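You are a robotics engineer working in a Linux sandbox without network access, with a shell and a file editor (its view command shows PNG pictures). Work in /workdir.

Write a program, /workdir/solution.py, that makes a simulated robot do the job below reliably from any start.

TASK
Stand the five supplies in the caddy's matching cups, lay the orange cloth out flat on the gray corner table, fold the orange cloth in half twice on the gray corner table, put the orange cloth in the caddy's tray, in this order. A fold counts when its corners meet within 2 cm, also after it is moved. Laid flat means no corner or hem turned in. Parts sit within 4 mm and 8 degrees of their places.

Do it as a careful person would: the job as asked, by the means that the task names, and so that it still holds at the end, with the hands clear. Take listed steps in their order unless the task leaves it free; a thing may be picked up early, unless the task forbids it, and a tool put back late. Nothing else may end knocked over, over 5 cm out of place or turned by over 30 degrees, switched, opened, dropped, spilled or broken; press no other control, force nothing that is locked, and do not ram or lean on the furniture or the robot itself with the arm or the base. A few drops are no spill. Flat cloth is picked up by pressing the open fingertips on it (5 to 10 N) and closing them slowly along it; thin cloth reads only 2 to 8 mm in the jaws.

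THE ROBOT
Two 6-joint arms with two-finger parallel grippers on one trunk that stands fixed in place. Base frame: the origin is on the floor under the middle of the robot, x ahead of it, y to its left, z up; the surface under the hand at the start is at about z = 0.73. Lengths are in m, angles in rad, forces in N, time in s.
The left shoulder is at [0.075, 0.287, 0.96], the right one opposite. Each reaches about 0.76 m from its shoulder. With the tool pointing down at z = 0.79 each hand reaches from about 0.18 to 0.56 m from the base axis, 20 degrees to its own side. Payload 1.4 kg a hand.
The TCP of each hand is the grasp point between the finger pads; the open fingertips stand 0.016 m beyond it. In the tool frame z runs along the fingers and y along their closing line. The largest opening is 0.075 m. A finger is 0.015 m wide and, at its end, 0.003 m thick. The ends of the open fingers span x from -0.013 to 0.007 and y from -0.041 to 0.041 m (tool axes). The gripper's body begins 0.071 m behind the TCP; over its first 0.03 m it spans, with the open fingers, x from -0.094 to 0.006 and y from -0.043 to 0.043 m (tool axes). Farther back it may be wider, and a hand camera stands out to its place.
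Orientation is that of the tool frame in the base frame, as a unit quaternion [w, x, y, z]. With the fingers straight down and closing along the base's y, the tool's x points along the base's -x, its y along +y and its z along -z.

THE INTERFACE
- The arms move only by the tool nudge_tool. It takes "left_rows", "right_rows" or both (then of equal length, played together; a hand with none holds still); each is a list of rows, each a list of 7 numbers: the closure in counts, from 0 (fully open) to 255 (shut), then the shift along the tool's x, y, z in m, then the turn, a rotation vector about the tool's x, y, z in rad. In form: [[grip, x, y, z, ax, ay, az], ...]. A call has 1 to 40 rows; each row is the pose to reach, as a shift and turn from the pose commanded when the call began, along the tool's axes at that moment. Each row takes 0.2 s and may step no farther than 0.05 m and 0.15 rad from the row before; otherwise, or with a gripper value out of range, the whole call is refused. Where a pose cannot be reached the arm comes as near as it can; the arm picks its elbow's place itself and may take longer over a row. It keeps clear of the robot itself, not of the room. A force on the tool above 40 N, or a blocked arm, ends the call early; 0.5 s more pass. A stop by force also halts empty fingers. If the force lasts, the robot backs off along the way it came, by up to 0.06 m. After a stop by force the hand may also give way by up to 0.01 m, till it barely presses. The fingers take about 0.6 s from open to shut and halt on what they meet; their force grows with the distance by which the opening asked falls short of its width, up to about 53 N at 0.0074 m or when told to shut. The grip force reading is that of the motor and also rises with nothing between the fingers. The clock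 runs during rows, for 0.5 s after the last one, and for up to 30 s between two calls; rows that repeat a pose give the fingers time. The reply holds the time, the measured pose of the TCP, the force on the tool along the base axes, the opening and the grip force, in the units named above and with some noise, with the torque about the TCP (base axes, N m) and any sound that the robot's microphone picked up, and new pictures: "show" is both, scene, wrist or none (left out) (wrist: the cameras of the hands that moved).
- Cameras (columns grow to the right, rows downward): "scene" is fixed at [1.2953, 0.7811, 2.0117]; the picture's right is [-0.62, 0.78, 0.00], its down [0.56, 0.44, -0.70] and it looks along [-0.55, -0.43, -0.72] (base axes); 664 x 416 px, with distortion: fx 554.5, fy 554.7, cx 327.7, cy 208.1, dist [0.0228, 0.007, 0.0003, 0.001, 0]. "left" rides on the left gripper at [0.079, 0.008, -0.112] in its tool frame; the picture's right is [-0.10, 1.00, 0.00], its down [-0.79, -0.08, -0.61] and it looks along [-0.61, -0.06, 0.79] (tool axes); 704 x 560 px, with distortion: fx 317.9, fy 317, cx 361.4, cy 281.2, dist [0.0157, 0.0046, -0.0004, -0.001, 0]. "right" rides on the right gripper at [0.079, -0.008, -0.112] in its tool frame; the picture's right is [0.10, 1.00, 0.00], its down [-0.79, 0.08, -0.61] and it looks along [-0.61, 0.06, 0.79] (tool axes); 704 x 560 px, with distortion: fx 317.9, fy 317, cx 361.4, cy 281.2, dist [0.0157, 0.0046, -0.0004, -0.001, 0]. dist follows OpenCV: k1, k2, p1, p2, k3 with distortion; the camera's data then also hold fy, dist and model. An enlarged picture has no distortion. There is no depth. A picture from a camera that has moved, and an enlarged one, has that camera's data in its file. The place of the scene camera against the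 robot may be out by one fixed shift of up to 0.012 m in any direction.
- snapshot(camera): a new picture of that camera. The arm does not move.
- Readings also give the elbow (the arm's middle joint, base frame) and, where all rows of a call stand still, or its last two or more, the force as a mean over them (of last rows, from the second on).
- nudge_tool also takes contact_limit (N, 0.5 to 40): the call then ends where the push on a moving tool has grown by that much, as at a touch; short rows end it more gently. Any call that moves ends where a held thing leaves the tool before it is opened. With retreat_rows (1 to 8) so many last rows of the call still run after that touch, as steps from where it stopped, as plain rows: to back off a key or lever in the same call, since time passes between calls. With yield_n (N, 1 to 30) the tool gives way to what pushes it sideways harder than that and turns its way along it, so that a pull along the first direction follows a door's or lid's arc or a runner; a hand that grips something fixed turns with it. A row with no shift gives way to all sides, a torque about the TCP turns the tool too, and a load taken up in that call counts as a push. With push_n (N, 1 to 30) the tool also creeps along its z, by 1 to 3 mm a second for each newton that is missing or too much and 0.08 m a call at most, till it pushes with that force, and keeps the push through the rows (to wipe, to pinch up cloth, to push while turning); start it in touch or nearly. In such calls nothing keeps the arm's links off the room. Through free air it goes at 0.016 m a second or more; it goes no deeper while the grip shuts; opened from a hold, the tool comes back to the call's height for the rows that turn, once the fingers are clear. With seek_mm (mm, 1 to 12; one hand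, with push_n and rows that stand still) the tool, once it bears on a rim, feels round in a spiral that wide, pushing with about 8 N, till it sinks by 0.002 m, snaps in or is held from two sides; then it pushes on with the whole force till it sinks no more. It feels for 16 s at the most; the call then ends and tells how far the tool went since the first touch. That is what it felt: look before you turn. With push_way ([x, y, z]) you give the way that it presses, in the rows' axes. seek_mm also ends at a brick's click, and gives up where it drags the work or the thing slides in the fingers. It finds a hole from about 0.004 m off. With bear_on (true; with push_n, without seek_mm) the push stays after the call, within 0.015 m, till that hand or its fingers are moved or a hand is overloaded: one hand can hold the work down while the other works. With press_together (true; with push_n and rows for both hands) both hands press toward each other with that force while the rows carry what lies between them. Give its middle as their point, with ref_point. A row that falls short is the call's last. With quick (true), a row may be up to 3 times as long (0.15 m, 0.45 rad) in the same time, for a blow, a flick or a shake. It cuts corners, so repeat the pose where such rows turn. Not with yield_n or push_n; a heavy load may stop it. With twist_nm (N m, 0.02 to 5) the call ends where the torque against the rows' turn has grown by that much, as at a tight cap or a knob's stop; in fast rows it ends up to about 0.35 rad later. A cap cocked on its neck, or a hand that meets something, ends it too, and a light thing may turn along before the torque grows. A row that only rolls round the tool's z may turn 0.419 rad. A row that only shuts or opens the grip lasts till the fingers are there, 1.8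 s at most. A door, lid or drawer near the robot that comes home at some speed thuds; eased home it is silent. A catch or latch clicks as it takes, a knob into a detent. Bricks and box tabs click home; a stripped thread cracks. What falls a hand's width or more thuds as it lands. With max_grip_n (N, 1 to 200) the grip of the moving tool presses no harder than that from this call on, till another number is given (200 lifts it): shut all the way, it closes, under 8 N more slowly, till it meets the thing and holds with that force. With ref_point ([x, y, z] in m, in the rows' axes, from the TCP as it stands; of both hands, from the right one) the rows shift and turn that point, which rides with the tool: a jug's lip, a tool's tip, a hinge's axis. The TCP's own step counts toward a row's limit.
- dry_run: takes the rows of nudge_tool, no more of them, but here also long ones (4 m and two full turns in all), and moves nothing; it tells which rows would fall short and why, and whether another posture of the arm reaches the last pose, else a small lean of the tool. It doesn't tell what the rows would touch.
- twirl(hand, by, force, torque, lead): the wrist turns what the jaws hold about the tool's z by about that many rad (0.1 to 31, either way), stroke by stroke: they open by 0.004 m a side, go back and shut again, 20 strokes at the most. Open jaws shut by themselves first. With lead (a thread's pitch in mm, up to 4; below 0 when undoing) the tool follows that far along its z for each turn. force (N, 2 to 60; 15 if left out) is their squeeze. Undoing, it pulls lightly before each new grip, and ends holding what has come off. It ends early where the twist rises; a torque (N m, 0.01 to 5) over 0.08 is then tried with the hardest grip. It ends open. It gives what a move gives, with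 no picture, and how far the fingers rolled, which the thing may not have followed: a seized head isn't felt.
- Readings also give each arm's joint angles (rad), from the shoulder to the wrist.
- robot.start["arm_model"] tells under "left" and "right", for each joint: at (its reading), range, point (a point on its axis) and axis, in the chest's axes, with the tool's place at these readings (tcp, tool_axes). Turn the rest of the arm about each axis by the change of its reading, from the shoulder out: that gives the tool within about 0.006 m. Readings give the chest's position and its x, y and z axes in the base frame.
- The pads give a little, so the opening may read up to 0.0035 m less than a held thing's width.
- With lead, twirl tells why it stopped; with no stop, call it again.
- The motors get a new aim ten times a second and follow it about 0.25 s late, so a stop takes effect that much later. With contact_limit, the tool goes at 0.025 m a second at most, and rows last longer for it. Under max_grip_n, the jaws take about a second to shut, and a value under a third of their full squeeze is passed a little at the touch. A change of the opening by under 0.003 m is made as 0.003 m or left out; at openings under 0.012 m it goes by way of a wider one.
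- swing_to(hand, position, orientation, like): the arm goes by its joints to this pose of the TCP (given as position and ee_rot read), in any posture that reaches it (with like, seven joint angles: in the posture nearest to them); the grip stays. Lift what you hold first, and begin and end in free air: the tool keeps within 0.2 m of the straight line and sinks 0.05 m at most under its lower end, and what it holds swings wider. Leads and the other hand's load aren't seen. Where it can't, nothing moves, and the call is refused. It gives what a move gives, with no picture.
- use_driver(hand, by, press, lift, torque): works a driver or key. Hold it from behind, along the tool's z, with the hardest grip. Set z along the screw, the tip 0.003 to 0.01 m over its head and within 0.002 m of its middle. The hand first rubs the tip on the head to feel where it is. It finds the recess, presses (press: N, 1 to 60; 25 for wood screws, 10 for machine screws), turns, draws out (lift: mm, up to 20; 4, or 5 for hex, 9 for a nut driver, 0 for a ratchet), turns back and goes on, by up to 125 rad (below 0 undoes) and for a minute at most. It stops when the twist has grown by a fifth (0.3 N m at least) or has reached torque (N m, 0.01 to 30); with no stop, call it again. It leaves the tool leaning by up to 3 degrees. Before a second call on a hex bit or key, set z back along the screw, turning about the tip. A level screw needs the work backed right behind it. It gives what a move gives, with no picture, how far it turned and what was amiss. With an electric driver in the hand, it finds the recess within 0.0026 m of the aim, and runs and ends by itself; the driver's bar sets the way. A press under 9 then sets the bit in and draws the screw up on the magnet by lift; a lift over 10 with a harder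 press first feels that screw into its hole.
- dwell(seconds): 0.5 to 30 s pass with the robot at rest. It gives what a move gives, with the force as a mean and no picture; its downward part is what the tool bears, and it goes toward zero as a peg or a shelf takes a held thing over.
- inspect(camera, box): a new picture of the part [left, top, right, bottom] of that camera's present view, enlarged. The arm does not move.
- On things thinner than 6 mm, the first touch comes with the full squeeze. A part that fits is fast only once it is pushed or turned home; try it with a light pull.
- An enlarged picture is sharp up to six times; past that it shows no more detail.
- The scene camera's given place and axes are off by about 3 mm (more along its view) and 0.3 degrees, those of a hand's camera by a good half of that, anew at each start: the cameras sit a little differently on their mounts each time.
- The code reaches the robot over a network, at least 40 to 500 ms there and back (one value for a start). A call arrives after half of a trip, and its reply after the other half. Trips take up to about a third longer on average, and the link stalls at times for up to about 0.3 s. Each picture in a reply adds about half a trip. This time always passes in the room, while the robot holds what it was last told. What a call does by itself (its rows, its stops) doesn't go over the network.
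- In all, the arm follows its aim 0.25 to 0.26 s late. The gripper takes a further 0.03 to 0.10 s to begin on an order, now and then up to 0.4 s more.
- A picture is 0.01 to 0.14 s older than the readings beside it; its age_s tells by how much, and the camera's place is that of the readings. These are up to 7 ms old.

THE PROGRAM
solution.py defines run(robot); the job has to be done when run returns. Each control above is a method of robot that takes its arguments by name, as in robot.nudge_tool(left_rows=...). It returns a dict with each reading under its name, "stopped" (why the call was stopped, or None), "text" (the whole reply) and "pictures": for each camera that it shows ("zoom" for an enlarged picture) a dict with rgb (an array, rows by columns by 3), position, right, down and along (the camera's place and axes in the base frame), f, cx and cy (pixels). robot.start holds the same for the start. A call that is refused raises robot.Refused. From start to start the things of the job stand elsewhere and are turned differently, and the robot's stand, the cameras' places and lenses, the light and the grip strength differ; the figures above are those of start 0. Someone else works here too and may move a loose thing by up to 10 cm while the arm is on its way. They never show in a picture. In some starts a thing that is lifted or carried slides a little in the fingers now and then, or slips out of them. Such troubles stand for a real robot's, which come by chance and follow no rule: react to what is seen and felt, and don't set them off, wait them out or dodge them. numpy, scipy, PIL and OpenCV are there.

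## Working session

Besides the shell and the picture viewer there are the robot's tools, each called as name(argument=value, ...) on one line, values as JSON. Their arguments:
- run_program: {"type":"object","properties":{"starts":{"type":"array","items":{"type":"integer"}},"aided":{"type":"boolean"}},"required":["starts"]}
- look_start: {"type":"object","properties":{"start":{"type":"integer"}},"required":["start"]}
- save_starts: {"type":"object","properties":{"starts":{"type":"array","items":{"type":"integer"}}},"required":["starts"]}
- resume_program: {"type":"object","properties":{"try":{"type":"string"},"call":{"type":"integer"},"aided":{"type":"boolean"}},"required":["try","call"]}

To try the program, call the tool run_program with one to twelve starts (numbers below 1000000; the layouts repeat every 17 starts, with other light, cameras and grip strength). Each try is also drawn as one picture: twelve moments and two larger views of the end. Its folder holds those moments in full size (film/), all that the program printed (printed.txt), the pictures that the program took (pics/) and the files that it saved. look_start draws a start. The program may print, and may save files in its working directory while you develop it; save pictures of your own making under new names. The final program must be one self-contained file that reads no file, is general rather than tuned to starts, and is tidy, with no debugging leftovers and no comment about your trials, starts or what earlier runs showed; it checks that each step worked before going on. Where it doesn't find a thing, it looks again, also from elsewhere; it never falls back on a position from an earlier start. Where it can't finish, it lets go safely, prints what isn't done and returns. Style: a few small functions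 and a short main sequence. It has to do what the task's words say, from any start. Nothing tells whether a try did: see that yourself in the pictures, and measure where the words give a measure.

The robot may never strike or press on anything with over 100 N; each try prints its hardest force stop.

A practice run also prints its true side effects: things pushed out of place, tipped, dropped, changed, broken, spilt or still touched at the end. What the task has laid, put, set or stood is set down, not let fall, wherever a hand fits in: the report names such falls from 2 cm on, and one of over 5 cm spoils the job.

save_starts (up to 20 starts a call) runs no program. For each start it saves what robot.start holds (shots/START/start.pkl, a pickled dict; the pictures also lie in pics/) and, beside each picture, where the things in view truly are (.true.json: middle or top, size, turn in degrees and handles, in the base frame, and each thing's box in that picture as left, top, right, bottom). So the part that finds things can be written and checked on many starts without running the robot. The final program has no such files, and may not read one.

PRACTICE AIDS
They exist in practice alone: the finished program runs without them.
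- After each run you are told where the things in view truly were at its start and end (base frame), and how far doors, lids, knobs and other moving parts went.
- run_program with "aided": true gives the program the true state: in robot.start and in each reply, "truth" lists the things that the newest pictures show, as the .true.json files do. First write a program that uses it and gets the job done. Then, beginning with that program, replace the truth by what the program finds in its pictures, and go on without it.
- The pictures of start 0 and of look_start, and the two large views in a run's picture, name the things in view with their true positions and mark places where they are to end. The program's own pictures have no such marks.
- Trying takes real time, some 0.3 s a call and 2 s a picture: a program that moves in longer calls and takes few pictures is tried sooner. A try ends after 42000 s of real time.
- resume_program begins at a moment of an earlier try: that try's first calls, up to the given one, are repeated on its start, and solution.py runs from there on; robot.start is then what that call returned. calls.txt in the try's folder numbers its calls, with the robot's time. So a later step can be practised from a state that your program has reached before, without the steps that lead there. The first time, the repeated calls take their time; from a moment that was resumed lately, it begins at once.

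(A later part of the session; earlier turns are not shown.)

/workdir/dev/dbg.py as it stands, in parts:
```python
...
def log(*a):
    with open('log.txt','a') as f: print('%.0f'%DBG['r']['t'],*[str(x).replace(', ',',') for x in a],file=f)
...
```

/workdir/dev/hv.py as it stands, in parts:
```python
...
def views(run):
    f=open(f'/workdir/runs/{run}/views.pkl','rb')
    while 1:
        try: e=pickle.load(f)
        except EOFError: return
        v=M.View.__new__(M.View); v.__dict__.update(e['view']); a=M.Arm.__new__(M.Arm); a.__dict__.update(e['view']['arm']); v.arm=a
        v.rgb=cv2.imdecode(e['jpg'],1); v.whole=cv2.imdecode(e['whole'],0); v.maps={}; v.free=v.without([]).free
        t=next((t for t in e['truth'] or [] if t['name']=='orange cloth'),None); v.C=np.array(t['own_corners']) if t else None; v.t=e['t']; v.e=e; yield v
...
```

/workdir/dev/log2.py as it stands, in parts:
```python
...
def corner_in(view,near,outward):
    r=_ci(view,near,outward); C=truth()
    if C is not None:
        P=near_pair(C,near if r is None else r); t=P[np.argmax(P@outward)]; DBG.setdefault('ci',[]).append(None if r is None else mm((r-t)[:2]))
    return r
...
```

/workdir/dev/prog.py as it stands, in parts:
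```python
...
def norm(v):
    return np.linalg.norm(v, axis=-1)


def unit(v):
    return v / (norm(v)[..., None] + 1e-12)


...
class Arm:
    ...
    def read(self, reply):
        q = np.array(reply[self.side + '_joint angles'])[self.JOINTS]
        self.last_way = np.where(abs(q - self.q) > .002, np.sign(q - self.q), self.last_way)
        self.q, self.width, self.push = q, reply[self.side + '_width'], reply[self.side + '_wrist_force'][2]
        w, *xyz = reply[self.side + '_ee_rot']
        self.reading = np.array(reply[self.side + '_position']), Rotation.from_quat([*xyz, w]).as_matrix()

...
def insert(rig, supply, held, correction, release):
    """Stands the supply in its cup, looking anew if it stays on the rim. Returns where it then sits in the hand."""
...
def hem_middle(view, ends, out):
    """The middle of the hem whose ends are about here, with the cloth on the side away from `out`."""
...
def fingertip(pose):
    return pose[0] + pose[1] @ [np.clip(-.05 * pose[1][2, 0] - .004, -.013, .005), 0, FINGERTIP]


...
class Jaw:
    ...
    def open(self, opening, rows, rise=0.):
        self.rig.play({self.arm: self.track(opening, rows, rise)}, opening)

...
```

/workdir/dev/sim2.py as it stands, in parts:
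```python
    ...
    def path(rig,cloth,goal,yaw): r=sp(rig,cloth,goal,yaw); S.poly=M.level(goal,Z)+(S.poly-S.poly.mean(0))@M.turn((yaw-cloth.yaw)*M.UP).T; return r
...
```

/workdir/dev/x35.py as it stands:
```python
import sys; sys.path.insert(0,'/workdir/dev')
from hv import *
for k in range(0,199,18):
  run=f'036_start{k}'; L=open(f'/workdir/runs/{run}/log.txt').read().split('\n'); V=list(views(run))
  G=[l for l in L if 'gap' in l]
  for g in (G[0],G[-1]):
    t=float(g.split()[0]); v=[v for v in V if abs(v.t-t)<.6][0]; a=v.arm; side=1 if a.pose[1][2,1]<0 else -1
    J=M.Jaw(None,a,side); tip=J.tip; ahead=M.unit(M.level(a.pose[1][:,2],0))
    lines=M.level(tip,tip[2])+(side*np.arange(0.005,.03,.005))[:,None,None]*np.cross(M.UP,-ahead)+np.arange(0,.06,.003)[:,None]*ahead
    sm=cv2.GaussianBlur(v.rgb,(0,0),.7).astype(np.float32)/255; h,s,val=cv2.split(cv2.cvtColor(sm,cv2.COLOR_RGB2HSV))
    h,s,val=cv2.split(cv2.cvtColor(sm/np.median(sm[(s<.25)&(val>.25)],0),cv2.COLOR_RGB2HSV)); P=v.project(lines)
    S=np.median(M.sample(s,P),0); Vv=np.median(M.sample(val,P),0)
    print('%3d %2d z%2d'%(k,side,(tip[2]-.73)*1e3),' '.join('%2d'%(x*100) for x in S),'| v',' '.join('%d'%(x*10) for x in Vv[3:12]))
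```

```bash
cd /workdir && python dev/x35.py; grep -h -E "gap|scoop" runs/036_start*/log.txt | cut -c1-150 | head -70
```

```text
  0  1 z-2  0  1  2  4 12 26 30 62 67 26 24 34 44 51 54 55 54 54 54 52 | v 4 2 0 0 1 5 13 13 13
  0 -1 z 0  6  6  7  6  6  6  5  4  3  5 14 53 50 77 86 81 90 75 69 69 | v 12 12 11 8 5 4 2 0 0
 18  1 z-2  1  1  4  6  8 33 55 51 75 87 53 38 40 48 53 55 58 59 61 61 | v 3 1 0 0 4 6 7 13 14
 18 -1 z-2  1  1  1  1  1  1  1  1  2  2  4  7 54 80 84 85 87 88 76 69 | v 11 10 8 7 6 6 4 3 1
 36  1 z-1  0  0  0  0  2  7 29 82 88 86 83 80 78 73 64 38 27 44 53 56 | v 9 7 3 0 3 7 9 10 10
 36 -1 z 0  5  5  6  6  6  6  5  3  3  5 24 83 86 89 86 86 87 84 79 85 | v 11 12 12 11 9 5 3 1 3
 54  1 z 6  2  2  2  2  2  2  2  4  8 18 52 50 51 33 27 27 34 39 43 45 | v 9 8 7 5 4 2 0 0 0
 54 -1 z 5  4  3  3  3  2  2  2  2  2  3  4 15 62 56 52 52 50 57 68 81 | v 12 12 12 12 12 12 12 8 6
 72  1 z 3  1  1  1  1  2  6 43 86 90 89 87 83 79 74 60 29 31 48 53 54 | v 8 7 4 1 3 6 7 8 9
 72 -1 z 3  5  5  4  1  6 10 63 79 84 86 83 80 77 73 80 69 68 61 52 42 | v 8 5 3 2 6 8 9 10 11
 90  1 z 2  1  2 10 17 37 76 69 59 56 55 56 56 56 56 59 60 61 62 61 61 | v 2 0 0 9 12 13 13 13 13
 90 -1 z 1  1  0  0  1  0  1  1  4  7  8  8 10 11 19 35 54 72 81 85 85 | v 10 10 10 9 7 5 5 5 4
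108  1 z 0  2  1  2  2  1  5 26 40 55 58 41 29 30 33 39 44 46 47 48 48 | v 4 4 2 1 0 0 4 12 13
108 -1 z 1  3  3  3  3  3  3  3  3  5 68 80 85 85 86 86 79 73 36 21 21 | v 12 11 8 4 3 1 1 4 6
126  1 z 0  2  2  2  1  3 11 29 40 58 45 26 16 20 28 34 37 39 40 41 40 | v 5 4 2 1 0 1 5 12 12
126 -1 z 1  2  2  2  3  1  1  5 68 74 83 84 83 85 89 60 52 38 23 15 21 | v 9 6 5 2 1 5 7 8 8
144  1 z 3  2  2  2  1  3  7 13 31 45 52 71 74 31 28 40 48 51 53 51 52 | v 4 3 2 1 0 0 2 4 6
144  1 z 3  2  3  1  3  3 12 27 47 63 57 54 32 28 39 46 50 51 52 52 52 | v 3 2 1 0 0 1 5 8 13
162  1 z 0  2  2  2  5  9 12 15 35 55 84 58 77 49 20 24 33 39 42 43 44 | v 6 5 4 3 1 0 0 4 5
162  1 z 0  2  2  2  5  9 12 15 35 55 84 58 77 49 20 24 33 39 42 43 44 | v 6 5 4 3 1 0 0 4 5
180  1 z 3  0  1  2  7 11 17 37 49 48 73 83 60 21 31 41 45 48 48 49 48 | v 4 3 2 0 0 3 5 6 8
180  1 z 3  1  5  9 11 21 50 57 77 64 75 38 21 20 29 36 42 46 48 49 48 | v 3 2 0 0 1 5 6 11 12
198  1 z 1  2  2  2  1  5  7 14 35 58 69 83 85 48 18 29 38 42 44 45 45 | v 5 3 3 1 0 2 4 5 6
198 -1 z 0  3  2  2  2  2  2  2  6  8  6 18 51 58 76 80 52 43 77 88 88 | v 10 9 7 4 3 2 1 0 0
197   gap 27
218  scoop 2.1 tip [-1,-7,9] moved [[-1,-64],[-9,3],[-10,4],[1,-63]] 
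296   gap 42
316  scoop 3.8 tip [-4,-5,8] moved [[2,-61],[4,-61],[4,-61],[4,-61]] 
197   gap 32
216  scoop 2.4 tip [3,-10,13] moved [[3,-59],[-8,1],[-8,5],[-4,-56]] 
312   gap 49
332  scoop 3.1 tip [-9,-6,9] moved [[13,-58],[13,-58],[13,-58],[14,-59]] 
239   gap 41
265  scoop 2.3 tip [-1,-11,7] moved [[1,-75],[-10,4],[-11,5],[1,-75]] 
345   gap 38
371  scoop 2.6 tip [-2,-6,11] moved [[0,-63],[-12,1],[-12,2],[1,-63]] l11 l6
494   gap 42
519  scoop 2.3 tip [-6,-8,13] moved [[13,-62],[12,-63],[12,-62],[13,-62]] 
193   gap 39
214  scoop 2.7 tip [-4,-8,11] moved [[-1,-75],[-15,2],[-16,4],[-1,-75]] 
276   gap 37
298  scoop 2.3 tip [-2,-6,12] moved [[0,-69],[-12,4],[-12,4],[0,-70]] l6
361   gap 34
383  scoop 2.3 tip [0,-6,14] moved [[-3,-66],[-13,2],[-14,4],[-1,-66]] l6
218   gap 47
242  scoop 2.3 tip [3,-7,13] moved [[-4,-88],[-19,7],[-20,8],[-3,-88]] 
213   gap 21
235  scoop 3.0 tip [-2,-7,11] moved [[0,-47],[-5,2],[-6,3],[-1,-47]] 
320   gap 30
342  scoop 3.0 tip [-2,-5,10] moved [[-2,-52],[0,-52],[0,-52],[0,-54]] 
216   gap 38
239  scoop 2.6 tip [-2,-6,11] moved [[-2,-69],[-14,3],[-15,4],[-1,-69]] 
310   gap 42
333  scoop 2.4 tip [-3,-6,12] moved [[0,-66],[-11,3],[-12,3],[0,-64]] l11 l6
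405   gap 39
428  scoop 2.4 tip [3,-8,15] moved [[-1,-67],[-13,3],[-13,3],[0,-66]] l6
201   gap 41
223  scoop 2.4 tip [-2,-3,14] moved [[-2,-65],[-11,4],[-11,5],[-3,-65]] 
300   gap 45
322  scoop 3.6 tip [-3,-4,13] moved [[10,-66],[11,-66],[11,-65],[11,-65]] 
196   gap 21
216  scoop 2.6 tip [-4,-6,12] moved [[-2,-51],[-13,1],[-13,2],[-5,-50]] 
295   gap 41
316  scoop 3.6 tip [-2,-3,14] moved [[7,-71],[7,-69],[7,-68],[8,-68]] 
202   gap 49
223  scoop 2.8 tip [-3,-5,14] moved [[-4,-75],[-15,4],[-15,5],[-3,-76]] 
319   gap 40
338  scoop 3.7 tip [-4,-4,14] moved [[7,-59],[8,-59],[7,-59],[7,-59]] 
235   gap 28
260  scoop 2.6 tip [-4,-8,13] moved [[11,-44],[1,6],[-12,6],[-3,-59]] 
387   gap 23
410  scoop 2.6 tip [-6,-7,10] moved [[16,-23],[9,-35],[10,-35],[11,-35]] 
202   gap 14
222  scoop 6.2 tip [-4,-9,9] moved [[-2,-37],[-5,1],[-5,1],[-2,-35]] 
306   gap 44
328  scoop 6.2 tip [-4,-5,10] moved [[13,-67],[6,-66],[5,-65],[6,-68]] 
```

```bash
cd /workdir && for r in 035 036; do for d in $(ls -d runs/${r}_start* | sort -V); do echo $d; grep -h -E " (fold2|tray) " $d/log.txt | cut -c1-130; done; done
```

```text
runs/035_start0
321 fold2 =17/17 [[-4,-8,4],[-6,9,2],[3,0,1],[5,-1,2]] top 24
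395 tray =37/36 [[-1,-13,8],[5,-11,9],[-9,23,5],[5,1,6]] top 38
runs/035_start18
292 fold2 =21/21 [[-7,-11,5],[-6,4,8],[5,3,1],[7,5,3]] top 29
362 tray =23/23 [[-2,-13,8],[-5,-1,8],[3,5,5],[5,9,7]] top 31
runs/035_start36
266 fold2 =8/8 [[-1,-5,4],[-1,2,4],[-1,1,1],[5,1,2]] top 31
332 tray =33/33 [[6,-15,8],[8,-10,9],[-12,13,5],[-4,11,6]] top 27
runs/035_start54
runs/035_start72
411 fold2 =10/10 [[0,-7,4],[-5,3,4],[2,2,1],[4,3,3]] top 24
runs/035_start90
337 fold2 =36/33 [[2,-11,4],[-22,8,17],[9,1,1],[11,3,3]] top 19
405 tray =30/29 [[5,-18,14],[-12,-3,16],[3,11,5],[3,11,7]] top 28
runs/035_start108
339 fold2 =26/26 [[-1,8,2],[11,-9,1],[-14,0,1],[4,0,1]] top 26
401 tray =43/43 [[2,3,7],[7,-21,5],[-15,16,5],[5,1,5]] top 31
runs/035_start126
390 fold2 =20/14 [[-1,-8,6],[-8,5,16],[2,2,1],[6,2,2]] top 25
496 tray =29/29 [[5,-13,8],[4,-9,12],[-9,13,5],[-1,8,6]] top 35
runs/035_start144
340 fold2 =12/12 [[0,-6,4],[-2,7,3],[-2,-2,1],[2,1,2]] top 25
405 tray =28/28 [[2,-15,7],[6,-9,8],[-5,13,5],[-2,11,6]] top 31
runs/035_start162
297 fold2 =12/12 [[-4,-6,4],[-4,5,4],[3,0,1],[6,1,3]] top 25
367 tray =27/26 [[5,-14,8],[1,-5,9],[-5,11,5],[0,9,6]] top 26
runs/035_start180
296 fold2 =23/23 [[-6,-11,7],[-5,-1,13],[5,5,1],[8,8,3]] top 23
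369 tray =37/37 [[-2,-20,9],[1,-10,14],[-1,17,5],[3,14,6]] top 29
runs/035_start198
270 fold2 =21/21 [[5,-8,4],[-11,6,6],[2,-1,1],[5,2,3]] top 26
332 tray =27/27 [[4,-16,8],[-5,-4,10],[0,11,5],[2,8,6]] top 25
runs/036_start0
274 fold2 =22/22 [[-1,-3,3],[-9,13,2],[5,-6,1],[5,-5,3]] top 28
338 tray =15/15 [[1,-6,7],[-2,9,6],[-2,0,5],[3,-4,6]] top 35
runs/036_start18
296 fold2 =12/12 [[2,-8,4],[-3,3,10],[-1,1,1],[1,5,3]] top 28
367 tray =51/51 [[11,-18,6],[9,-8,6],[-23,22,5],[4,3,5]] top 28
runs/036_start36
272 fold2 =14/14 [[-1,3,3],[-2,7,4],[-3,-7,1],[5,-4,2]] top 27
339 tray =11/11 [[-2,5,6],[5,-3,9],[-6,-3,5],[2,0,6]] top 44
runs/036_start54
280 fold2 =33/33 [[20,-8,1],[6,11,1],[-14,-2,1],[-12,-2,3]] top 27
362 tray =35/34 [[18,-7,15],[5,14,5],[-15,3,5],[-8,-11,6]] top 36
runs/036_start72
330 fold2 =140/140 [[1,57,1],[-24,-81,11],[13,-17,1],[12,42,1]] top 36
438 tray =67/67 [[-13,18,7],[7,-46,11],[-5,16,5],[10,13,5]] top 36
runs/036_start90
282 fold2 =85/85 [[14,-15,4],[-59,23,1],[21,-5,1],[22,-3,3]] top 33
353 tray =58/58 [[14,-17,8],[-37,11,5],[10,5,5],[13,2,7]] top 39
runs/036_start108
272 fold2 =30/30 [[-2,19,1],[14,-7,1],[-16,-6,1],[5,-6,1]] top 25
353 tray =27/27 [[6,13,5],[6,-12,5],[-16,5,5],[3,-7,5]] top 29
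runs/036_start126
442 fold2 =25/25 [[-4,0,4],[-10,13,4],[5,-7,1],[7,-6,3]] top 29
547 tray =23/23 [[-1,-7,8],[-15,7,5],[7,-1,5],[9,2,7]] top 27
runs/036_start144
runs/036_start162
312 fold2 =279/279 [[108,-83,1],[113,-83,2],[-115,79,3],[-104,87,1]] top 28
runs/036_start180
runs/036_start198
279 fold2 =29/29 [[-4,10,1],[-1,16,1],[0,-12,1],[5,-13,3]] top 20
346 tray =28/28 [[-4,5,5],[-4,13,5],[-1,-4,5],[8,-13,7]] top 34
```

```bash
cd /workdir && cat runs/036_start36/log.txt | cut -c1-220; cat dev/sim2.py; cat dev/dbg.py
```

```text
56 see [320,310] a93 [476,283] -2 [0] 
75 see [315,314] a92 [418,219] -8 [0] 
75 OK lay_flat
106  took [2.3,2.1] [300,300]
107  pinched [[-135,10],[130,-35]] [[-131,47],[140,5]]
117  laid [2.3,2.1] r4 r4 l4
117  held [[-2,5],[0,6]]
134 see [159,319] a46 [460,226] -1 [1] [[-1,5],[0,6]]
134 OK fold_once
160 see [314,166] a48 [383,129] 0 [1] [[-5,-1],[-6,0]]
173 MOVE l fell short
181 see [326,176] a51 [547,287] -7 [1] [[-11,-3],[-15,-14]]
196   gap 21
216  scoop 2.6 tip [-4,-6,12] moved [[-2,-51],[-13,1],[-13,2],[-5,-50]] 
235  traced tip [408,302,8] -3 A [[-14,29,5],[-20,33,4]]
240  clamped [2.6,2.6] yaw 7 flap [31,21] span [-8,-101,21] A [[-5,31,13],[-14,32,10]] l11 l6
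246   aim far [504,310] go [137,-10] h 100 T [[14,34,14],[7,37,20]] ci [[-6,-3],[-6,-3],[-8,8],[0,8],[-5,-4],None,[-6,-5],[-1,-6]] [2.6,2.6] 
249   aim far [500,313] go [27,0] h 49 T [[18,31,14],[11,34,21]] ci [[-6,-3]] [2.6,2.6] 
259   aim far [499,313] go [3,-2] h 26 T [[19,29,14],[11,32,21]] ci [[-6,-3]] [22.4,2.6] r6
261   aim far [500,312] go [0,-4] h 16 T [[20,29,14],[10,33,22]] ci [[-5,-4]] [22.4,2.6] 
263   opening h 15 B [[40,19],[48,22]] T [[21,30,14],[10,34,22]]
266   opened [[42,30,3],[41,34,4],[40,20,1],[48,23,2]]
272 fold2 =14/14 [[-1,3,3],[-2,7,4],[-3,-7,1],[5,-4,2]] top 27
275 see [154,173] a25 [429,239] 3 [2] =14/14
275 OK fold_again
295   gap 41
316  scoop 3.6 tip [-2,-3,14] moved [[7,-71],[7,-69],[7,-68],[8,-68]] 
332  in =12/12 [[-3,5,7],[6,-4,9],[-6,-2,5],[3,0,6]] top 41
332    3.6 r4
339 tray =11/11 [[-2,5,6],[5,-3,9],[-6,-3,5],[2,0,6]] top 44
339  K [-56,79,6]
346 OK put_in_tray
import sys; sys.path.insert(0,'/workdir/dev')
from sim import Sim
import os,numpy as np,importlib.util as I
from scipy.optimize import linprog
from scipy.spatial import ConvexHull
def depth(A,B):
    E=np.r_[ConvexHull(A).equations,ConvexHull(B).equations]; r=linprog([0,0,0,1],A_ub=np.c_[E[:,:3],-np.ones(len(E))],b_ub=-E[:,3],bounds=[(None,None)]*4); return 2*r.x[3]
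def setup(k):
    os.makedirs(f'/tmp/sim_start{k}',exist_ok=True); os.chdir(f'/tmp/sim_start{k}'); os.system('rm -f *')
    sp=I.spec_from_file_location('sol','/workdir/solution.py'); M=I.module_from_spec(sp); sp.loader.exec_module(M); S=Sim(k,M); M.dump=lambda *a,**k:0; S.G=[]; Z=.732
    def find(rig): g=S.T['green caddy']; rig.state[:3]=*g['centre'][:2],np.radians(g['yaw']); rig.set_fingers(rig.arms,0); M.park(rig,*rig.arms); S.rig=rig
    M.find_caddy=find; M.stand_supplies=M.skip_supplies; M.sight_caddy=lambda *a:True; M.Rig.press=lambda *a:None; M.truth=lambda:S.poly; M.cv2.imwrite=lambda *a:0
    def rect(mid,a,b,yaw=0): S.poly=M.level(mid,Z)+np.array([[-a,-b,0],[a,-b,0],[a,b,0],[-a,b,0]])/2@M.turn(yaw*M.UP).T
    sp=M.slide_path
    def path(rig,cloth,goal,yaw): r=sp(rig,cloth,goal,yaw); S.poly=M.level(goal,Z)+(S.poly-S.poly.mean(0))@M.turn((yaw-cloth.yaw)*M.UP).T; return r
    M.slide_path=path; A=M.around
    A(M.FirstFold,'lay',after=lambda r,s:rect(s.end+[.072,0,0],.15,.302))
    def scooped(r,jaw,nose,heading,depth,reach):
        S.poly-=(depth+.012)*M.way(heading)
    A(None,'scoop',after=scooped)
    A(M.SecondFold,'turn_over',lambda s:rect([.41,.245,0],.18,.155)); A(M.SecondFold,'let_go',after=lambda r,s:rect([.424,.247,0],.145,.16))
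    A(M.Stowing,'let_go',lambda s:rect(s.rig.caddy[0]+s.rig.caddy[1]@M.TRAY,.16,.145,s.rig.state[2]))
    mv=M.Rig.move
    def m(rig,paths,*a,**kw):
        r=mv(rig,paths,*a,**kw); a,b=[x.shapes() for x in rig.arms]
        if M.norm(rig.left.pose[0]-rig.right.pose[0])<.25: S.G.append((*min((round(1e3*depth(p,q)),i,j) for i,p in enumerate(a) for j,q in enumerate(b)),round(S.r["t"])))
        return r
    M.Rig.move=m
    return M,S
if __name__=='__main__':
    for k in map(int,sys.argv[1:]):
        M,S=setup(k); M.run(S); L=open('log.txt').read().split('\n')[:-1]
        print(k%17,round(S.r['t']),S.short[:2],[g for g in S.G if g[0]<8],[l for l in L if 'FAIL' in l or 'MOVE' in l],'slides',sum(' see ' in l for l in L),[l.split(']')[-1].strip() for l in L if 'laid' in l or 'scoop' in l],L[-4][4:],flush=True)
        if len(sys.argv)==2: print(*L,sep='\n')

# ---- dev helpers
import os,pickle,time
np.set_printoptions(suppress=True,precision=3,linewidth=200)
START=int(os.getcwd().split('start')[-1]) if 'start' in os.getcwd() else 0
DBG=dict(n=0)
def tr(r,name): return next((t for t in r.get('truth',[]) if t['name']==name),None)
def zoom(rig,c,rad,name):
    robot=rig.robot
    if 's' not in DBG: DBG['s']=robot.start['pictures']['scene'] if 'scene' in robot.start.get('pictures',{}) else robot.snapshot(camera='scene')['pictures']['scene']
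    p=DBG['s']; d=np.array(c)-p['position']; z=d@p['along']; u=np.array([p['f']*(d@p['right'])/z+p['cx'],p['f']*(d@p['down'])/z+p['cy']]); w=rad*p['f']/z
    H,W=p['rgb'].shape[:2]; u=np.clip(u,[w*1.3,w*.82],[W-1-w*1.3,H-1-w*.82])
    r=robot.inspect(camera='scene',box=[int(b) for b in(u[0]-w*1.3,u[1]-w*.82,u[0]+w*1.3,u[1]+w*.82)])
    DBG['n']+=1; cv2.imwrite('z%02d_%s.jpg'%(DBG['n'],name),r['pictures']['zoom']['rgb'][...,::-1]); return r
def keep(view,name):
    DBG['n']+=1; cv2.imwrite('z%02d_%s.jpg'%(DBG['n'],name),view.rgb[...,::-1])
def gaps(r):
    t=tr(r,'orange cloth')
    if not t: return None
    C=np.array(t['own_corners']); return [int(1e3*norm(C[i]-C[j])) for i,j in((0,1),(2,3),(1,2),(0,3),(0,2),(1,3))]
_call=Rig.play
def _logged(self,tracks,opening=None,**k):
    r=_call(self,tracks,opening,**k); k.update({a.side+'_rows':t for a,t in tracks.items()}); DBG['c']=DBG.get('c',0)+1; DBG['r']=r
    opts={a:(len(b) if a.endswith('rows') else np.round(b,2).tolist() if isinstance(b,list) else b) for a,b in k.items()}
    extra={a:b for a,b in r.items() if not a.startswith(('left','right','chest','stopped in')) and a not in('t','text','truth','pictures','stopped')}
    with open('trace.txt','a') as f:
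        print(DBG['c'],r['t'],opts,*[f"| {a.side[0]} {a.pose[0]} q{a.q.round(2)} w{a.width} F{r[a.side+'_wrist_force']}" for a in self.arms if a.side+'_rows' in k],[l for l in r['text'].split('\n') if not l.startswith(('left_','right_','chest','t:','truth')) and 'png' not in l and 'joints allow' not in l and l] or '',file=f)
    #with open('texts.txt','a') as f: print(DBG['c'],[l for l in r['text'].split('\n') if not l.startswith(('left_','right_','chest','t:','truth'))],'\n',file=f)
    if r['t']>DBG.get('cap',400): raise TimeUp()
    return r
class TimeUp(Exception): pass
Rig.play=_logged
def dump(view,tag,**k):
    d={a:b for a,b in view.__dict__.items() if a not in('maps','free','whole','rgb','arm')}
    with open('views.pkl','ab') as f: pickle.dump(dict(tag=tag,t=DBG['r']['t'],view=d|dict(arm=view.arm.__dict__),jpg=cv2.imencode('.jpg',view.rgb,[cv2.IMWRITE_JPEG_QUALITY,95])[1],whole=cv2.imencode('.png',view.whole)[1],truth=DBG['r'].get('truth'),**k),f)
NAMES=dict(white='alcohol bottle',purple='glue stick',yellow='grease jar',red='needle tube',blue='oil bottle')
mm=lambda v:np.round(np.array(v)*1e3).astype(int).tolist()
m1=lambda v:np.round(np.array(v)*1e3,1).tolist()
def log(*a):
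    with open('log.txt','a') as f: print('%.0f'%DBG['r']['t'],*[str(x).replace(', ',',') for x in a],file=f)
def wrap(name,show,owner=None):
    f=getattr(owner,name) if owner else globals()[name]
    def g(*a,**k):
        r=f(*a,**k); log(name,show(r,*a,**k)); return r
    setattr(owner,name,g) if owner else globals().__setitem__(name,g)
_look=Rig.look
def _l(self,arm):
    v=_look(self,arm); DBG['v']=v; DBG.setdefault('T',{}).update({t['name']:t for t in DBG['r'].get('truth') or []})
    dump(v,'look',state=self.state.copy(),cov=self.cov.copy(),done=[s.done for s in self.supplies],arms=[dict(a.__dict__) for a in self.arms]); return v
Rig.look=_l
_allows=Rig.allows
def _a(self,paths):
    rows={arm.side+'_rows':arm.rows(arm.readings_for(poses)) for arm,poses in paths.items()}
    try: t=self.robot.dry_run(**rows)['text']
    except self.robot.Refused as e: t='fall short refused '+str(e)
    if 'fall short' in t:
        with open('dry.txt','a') as f: print(DBG['r']['t'],[(a.side,len(p),p[-1][0]) for a,p in paths.items()],t[:130].replace('\n',' '),file=f)
    return 'fall short' not in t
Rig.allows=_a
```

```bash
cd /workdir && grep -h -E "took|pinched|held" runs/036_start*/log.txt | cut -c1-120 | paste - - - ; ls -d runs/036_start* | tr '\n' ' '; grep -n -E "^[0-9]+ (9[0-9]|10[0-9]|11[0-9])\." runs/036_start108/trace.txt | cut -c1-230
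```

```text
106  took [2.3,2.1] [300,300]	107  pinched [[-129,5],[125,-31]] [[-128,42],[131,9]]	118  held [[0,4],[5,3]]
106  took [2.0,2.0] [300,300]	107  pinched [[-131,12],[128,-36]] [[-115,48],[142,3]]	118  held [[2,21],[-27,21]]
126  took [2.3,2.3] [300,300]	129  pinched [[-135,15],[132,-33]] [[-127,48],[136,4]]	141  held [[0,5],[3,7]]
103  took [1.9,2.3] [300,300]	104  pinched [[-135,1],[130,-36]] [[-130,43],[136,9]]	114  held [[-1,5],[4,5]]
117  took [2.1,2.1] [300,300]	119  pinched [[-129,5],[128,-32]] [[-127,41],[132,7]]	130  held [[-1,4],[4,5]]
112  took [1.9,2.4] [300,300]	114  pinched [[-136,7],[128,-36]] [[-130,43],[138,6]]	125  held [[-3,5],[1,6]]
114  took [1.9,2.4] [300,300]	116  pinched [[-133,5],[128,-40]] [[-128,45],[136,4]]	127  held [[-1,4],[5,5]]
109  took [2.0,2.2] [300,300]	110  pinched [[-132,10],[131,-32]] [[-131,45],[137,8]]	120  held [[0,5],[3,6]]
106  took [2.3,2.1] [300,300]	107  pinched [[-135,10],[130,-35]] [[-131,47],[140,5]]	117  held [[-2,5],[0,6]]
111  took [1.9,2.2] [300,300]	113  pinched [[-136,7],[134,-36]] [[-125,40],[136,6]]	123  held [[0,3],[7,4]]
129  took [2.1,2.3] [300,300]	132  pinched [[-136,11],[135,-34]] [[-133,49],[138,6]]	143  held [[-57,3],[-42,5]]
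108  took [2.0,2.2] [300,300]	110  pinched [[-133,8],[125,-42]] [[-126,50],[135,4]]	120  held [[-2,3],[5,4]]
runs/036_start0 runs/036_start108 runs/036_start126 runs/036_start144 runs/036_start162 runs/036_start18 runs/036_start180 runs/036_start198 runs/036_start36 runs/036_start54 runs/036_start72 runs/036_start90 45:45 91.8 {'max_grip_n': 25, 'right_rows': 1} | r [0.389 0.132 0.749] q[ 0.91  1.27  0.72  0.89  1.4  -0.5 ] w0.0024 F[-1.6, -2.1, 6.9] 
46:46 93.2 {'right_rows': 4} | r [0.39  0.134 0.751] q[ 0.91  1.27  0.72  0.88  1.4  -0.5 ] w0.0024 F[4.6, 5.0, 0.0] 
47:47 94.1 {'max_grip_n': 200, 'right_rows': 2} | r [0.39  0.134 0.75 ] q[ 0.91  1.27  0.72  0.88  1.4  -0.5 ] w0.002 F[0.6, 0.4, 1.1] 
48:48 94.9 {'show': 'wrist', 'left_rows': 1} | l [0.426 0.379 0.823] q[-0.21  0.49  1.84  0.69  1.82  1.17] w0.0401 F[0.5, 1.5, 0.7] 
49:49 96.3 {'left_rows': 4} | l [0.43  0.392 0.764] q[-0.24  0.64  1.87  0.51  1.82  1.15] w0.0459 F[-0.9, -1.0, 2.9] 
50:50 97.1 {'left_rows': 1} | l [0.426 0.395 0.761] q[-0.24  0.64  1.89  0.49  1.83  1.14] w0.0459 F[0.8, -1.2, 0.9] 
51:51 98.5 {'left_rows': 4} | l [0.424 0.396 0.749] q[-0.25  0.67  1.9   0.46  1.82  1.13] w0.0459 F[-1.9, -1.5, 2.5] 
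52:52 99.8 {'left_rows': 4} | l [0.424 0.396 0.748] q[-0.25  0.67  1.9   0.46  1.82  1.13] w0.0459 F[-1.3, -0.6, 9.4] 
53:53 103.3 {'max_grip_n': 25, 'left_rows': 1} | l [0.424 0.396 0.748] q[-0.25  0.67  1.9   0.46  1.82  1.13] w0.0024 F[-2.3, -0.5, 10.1] 
54:54 104.7 {'left_rows': 4} | l [0.424 0.396 0.749] q[-0.25  0.67  1.9   0.46  1.82  1.13] w0.0024 F[-2.4, 0.0, 4.5] 
55:55 105.6 {'max_grip_n': 200, 'left_rows': 2} | l [0.424 0.396 0.749] q[-0.25  0.67  1.9   0.46  1.82  1.13] w0.002 F[0.3, 0.2, 3.9] 
56:56 106.4 {'show': 'wrist', 'right_rows': 1} | r [0.39  0.134 0.751] q[ 0.91  1.27  0.72  0.88  1.4  -0.5 ] w0.002 F[0.8, 1.2, 0.2] 
57:57 107.2 {'show': 'wrist', 'left_rows': 1} | l [0.424 0.396 0.749] q[-0.25  0.67  1.9   0.46  1.82  1.13] w0.002 F[-0.4, -1.0, 4.5] 
58:58 111.8 {'right_rows': 18, 'left_rows': 18} | l [0.549 0.407 0.915] q[-0.26  0.41  1.74  0.35  1.7   1.35] w0.002 F[-3.0, -0.4, -0.3] | r [0.549 0.146 0.928] q[ 0.86  1.22  0.4   0.7   1.88 -1.  ] w0.002 F[-2.2, -3.4, -0.9] 
59:59 116.2 {'right_rows': 19, 'left_rows': 19} | l [0.388 0.403 0.753] q[-0.46  0.74  2.8  -1.33  1.49  1.29] w0.002 F[0.9, 0.1, 3.2] | r [0.384 0.142 0.756] q[ 1.15  1.03  1.55 -0.19  2.13 -0.83] w0.002 F[-0.4, -1.5, 2.2] 
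60:60 117.0 {'right_rows': 1, 'left_rows': 1} | l [0.375 0.404 0.747] q[-0.5   0.78  2.83 -1.39  1.46  1.25] w0.002 F[1.6, 1.1, 0.1] | r [0.376 0.142 0.747] q[ 1.16  1.04  1.57 -0.22  2.14 -0.81] w0.002 F[-0.1, 0.0, 1.0] 
61:61 117.8 {'show': 'wrist', 'left_rows': 1} | l [0.375 0.404 0.746] q[-0.5   0.78  2.83 -1.39  1.46  1.25] w0.002 F[1.4, -0.3, 3.1] 
62:62 119.1 {'right_rows': 3, 'left_rows': 3} | l [0.378 0.405 0.753] q[-0.49  0.73  2.83 -1.33  1.46  1.25] w0.0241 F[-2.0, -0.1, -3.3] | r [0.38  0.142 0.753] q[ 1.16  1.04  1.57 -0.23  2.16 -0.82] w0.0245 F[0.0, 0.3, 0.4] 
```

```bash
cd /workdir && python dev/hv.py 4 .6 036_start108:rl:80:118 036_start72:rl:100:143 && python - <<'E'
import cv2; print(cv2.imread('/workdir/dev/s1.png').shape)
E
```

```text
(672, 1688, 3)
```

View /workdir/dev/s1.png

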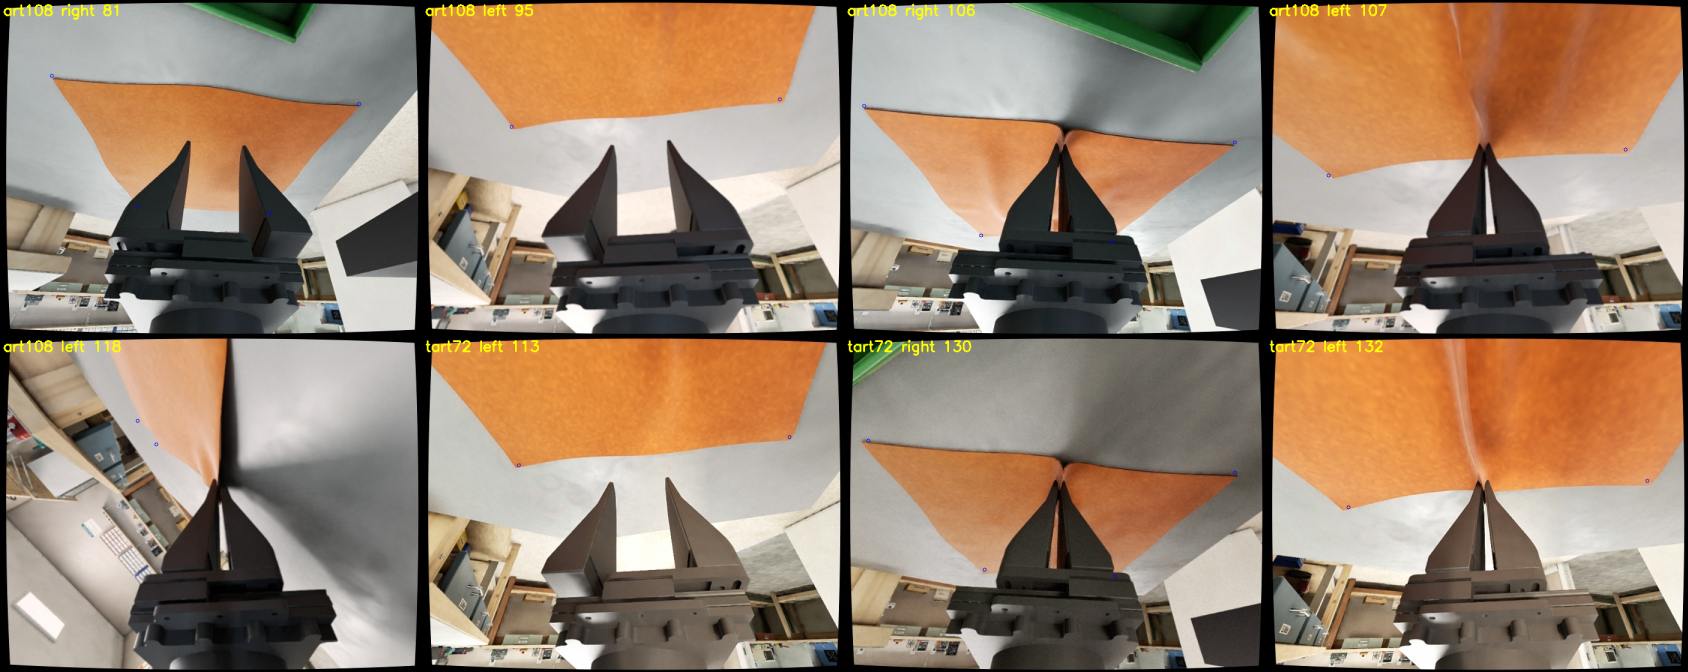

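```bash
cd /workdir && cat > dev/x36.py <<'E'
import sys,re; sys.path.insert(0,'/workdir/dev')
from hv import *
mm=lambda v:np.round(np.array(v)*1e3,1).tolist()
for r in sys.argv[1:]:
 for k in range(0,199,18):
  run=f'{r}_start{k}'; L=open(f'/workdir/runs/{run}/log.txt').read().split('\n'); V=list(views(run))
  t=float([l for l in L if 'took' in l][0].split()[0])
  out=[]
  for side in 'right','left':
    pre=[v for v in V if v.t<t and v.arm.side==side][-1]; post=[v for v in V if v.t>t and v.arm.side==side][0]
    C=pre.C; idx=(1,2) if side=='right' else (0,3); E=C[list(idx)]; E=E[np.argsort(E[:,0])]
    al=M.unit(E[1]-E[0]); o=np.cross(M.UP,al)*(1 if side=='left' else -1)
    S=[M.corner_in(pre,e,o+s*al) for e,s in zip(E,(-1,1))]; mid=M.hem_middle(pre,E,o); tip=M.fingertip(post.pose)
    P=[M.corner_in(post,tip+.018*o+s*.135*al,o+s*al) for s in(-1,1)]
    d=[M.norm((p-tip)[:2]) for p in P]
    T=post.C[list(idx)]; T=T[np.argsort(T[:,0])]
    out+=[side[0],'err',mm([(s-e)@al for s,e in zip(S,E)]),'tip-mid',mm([(tip-mid)@al,(tip-mid)@o]),'post',mm(d),'drawn',mm([(a-b)@al for a,b in zip(T,E)])]
  print(k,*[str(x).replace(', ',',') for x in out])
E
python dev/x36.py 036
```

```text
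0 r err [-5.0,-11.9] tip-mid [-0.9,-18.5] post [129.8,129.2] drawn [17.0,-19.4] l err [3.0,1.2] tip-mid [1.3,-16.1] post [134.1,131.3] drawn [20.0,-22.2]
18 r err [2.8,1.9] tip-mid [0.7,-20.4] post [135.9,132.2] drawn [16.1,-20.8] l err [0.0,2.6] tip-mid [0.2,-15.3] post [136.9,137.1] drawn [18.9,-19.5]
36 r err [-5.0,-5.4] tip-mid [-1.8,-19.2] post [134.8,134.6] drawn [17.0,-20.8] l err [-9.3,-1.7] tip-mid [2.6,-17.6] post [139.2,140.0] drawn [22.6,-18.2]
54 r err [-8.6,-6.1] tip-mid [0.5,-21.3] post [136.2,138.0] drawn [18.8,-17.8] l err [6.2,7.5] tip-mid [3.3,-15.4] post [131.5,136.1] drawn [25.6,-17.1]
72 r err [1.1,1.2] tip-mid [-1.7,-19.7] post [136.3,139.8] drawn [17.3,-16.1] l err [0.6,4.6] tip-mid [0.7,-17.8] post [141.4,137.0] drawn [17.8,-21.8]
90 r err [-1.2,-4.4] tip-mid [1.1,-21.9] post [132.8,132.0] drawn [17.1,-18.1] l err [3.0,3.5] tip-mid [3.5,-16.2] post [135.6,134.9] drawn [23.3,-18.6]
108 r err [1.9,-1.9] tip-mid [-0.7,-18.5] post [131.2,133.3] drawn [18.9,-18.9] l err [-1.5,-1.6] tip-mid [-3.4,-17.6] post [124.9,142.9] drawn [26.3,-16.3]
126 r err [2.5,0.8] tip-mid [-2.0,-17.0] post [135.4,136.1] drawn [14.1,-16.9] l err [2.9,5.4] tip-mid [1.3,-17.1] post [135.8,135.9] drawn [21.4,-19.6]
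144 r err [-1.2,-1.1] tip-mid [0.6,-22.8] post [134.7,135.5] drawn [19.1,-18.1] l err [-3.5,-0.3] tip-mid [0.4,-17.0] post [136.5,136.3] drawn [20.8,-20.2]
162 r err [0.2,-5.3] tip-mid [-1.5,-18.0] post [128.8,132.3] drawn [19.0,-20.0] l err [1.3,-1.1] tip-mid [2.6,-15.4] post [132.7,132.1] drawn [21.7,-19.2]
180 r err [-2.6,-4.4] tip-mid [0.1,-23.4] post [132.4,134.1] drawn [20.6,-16.1] l err [-0.2,0.4] tip-mid [0.2,-15.5] post [135.4,135.9] drawn [18.8,-20.5]
198 r err [1.7,-0.8] tip-mid [0.2,-16.7] post [132.2,135.1] drawn [18.6,-15.3] l err [-2.2,2.0] tip-mid [-0.3,-16.8] post [138.2,137.2] drawn [18.8,-21.8]
```

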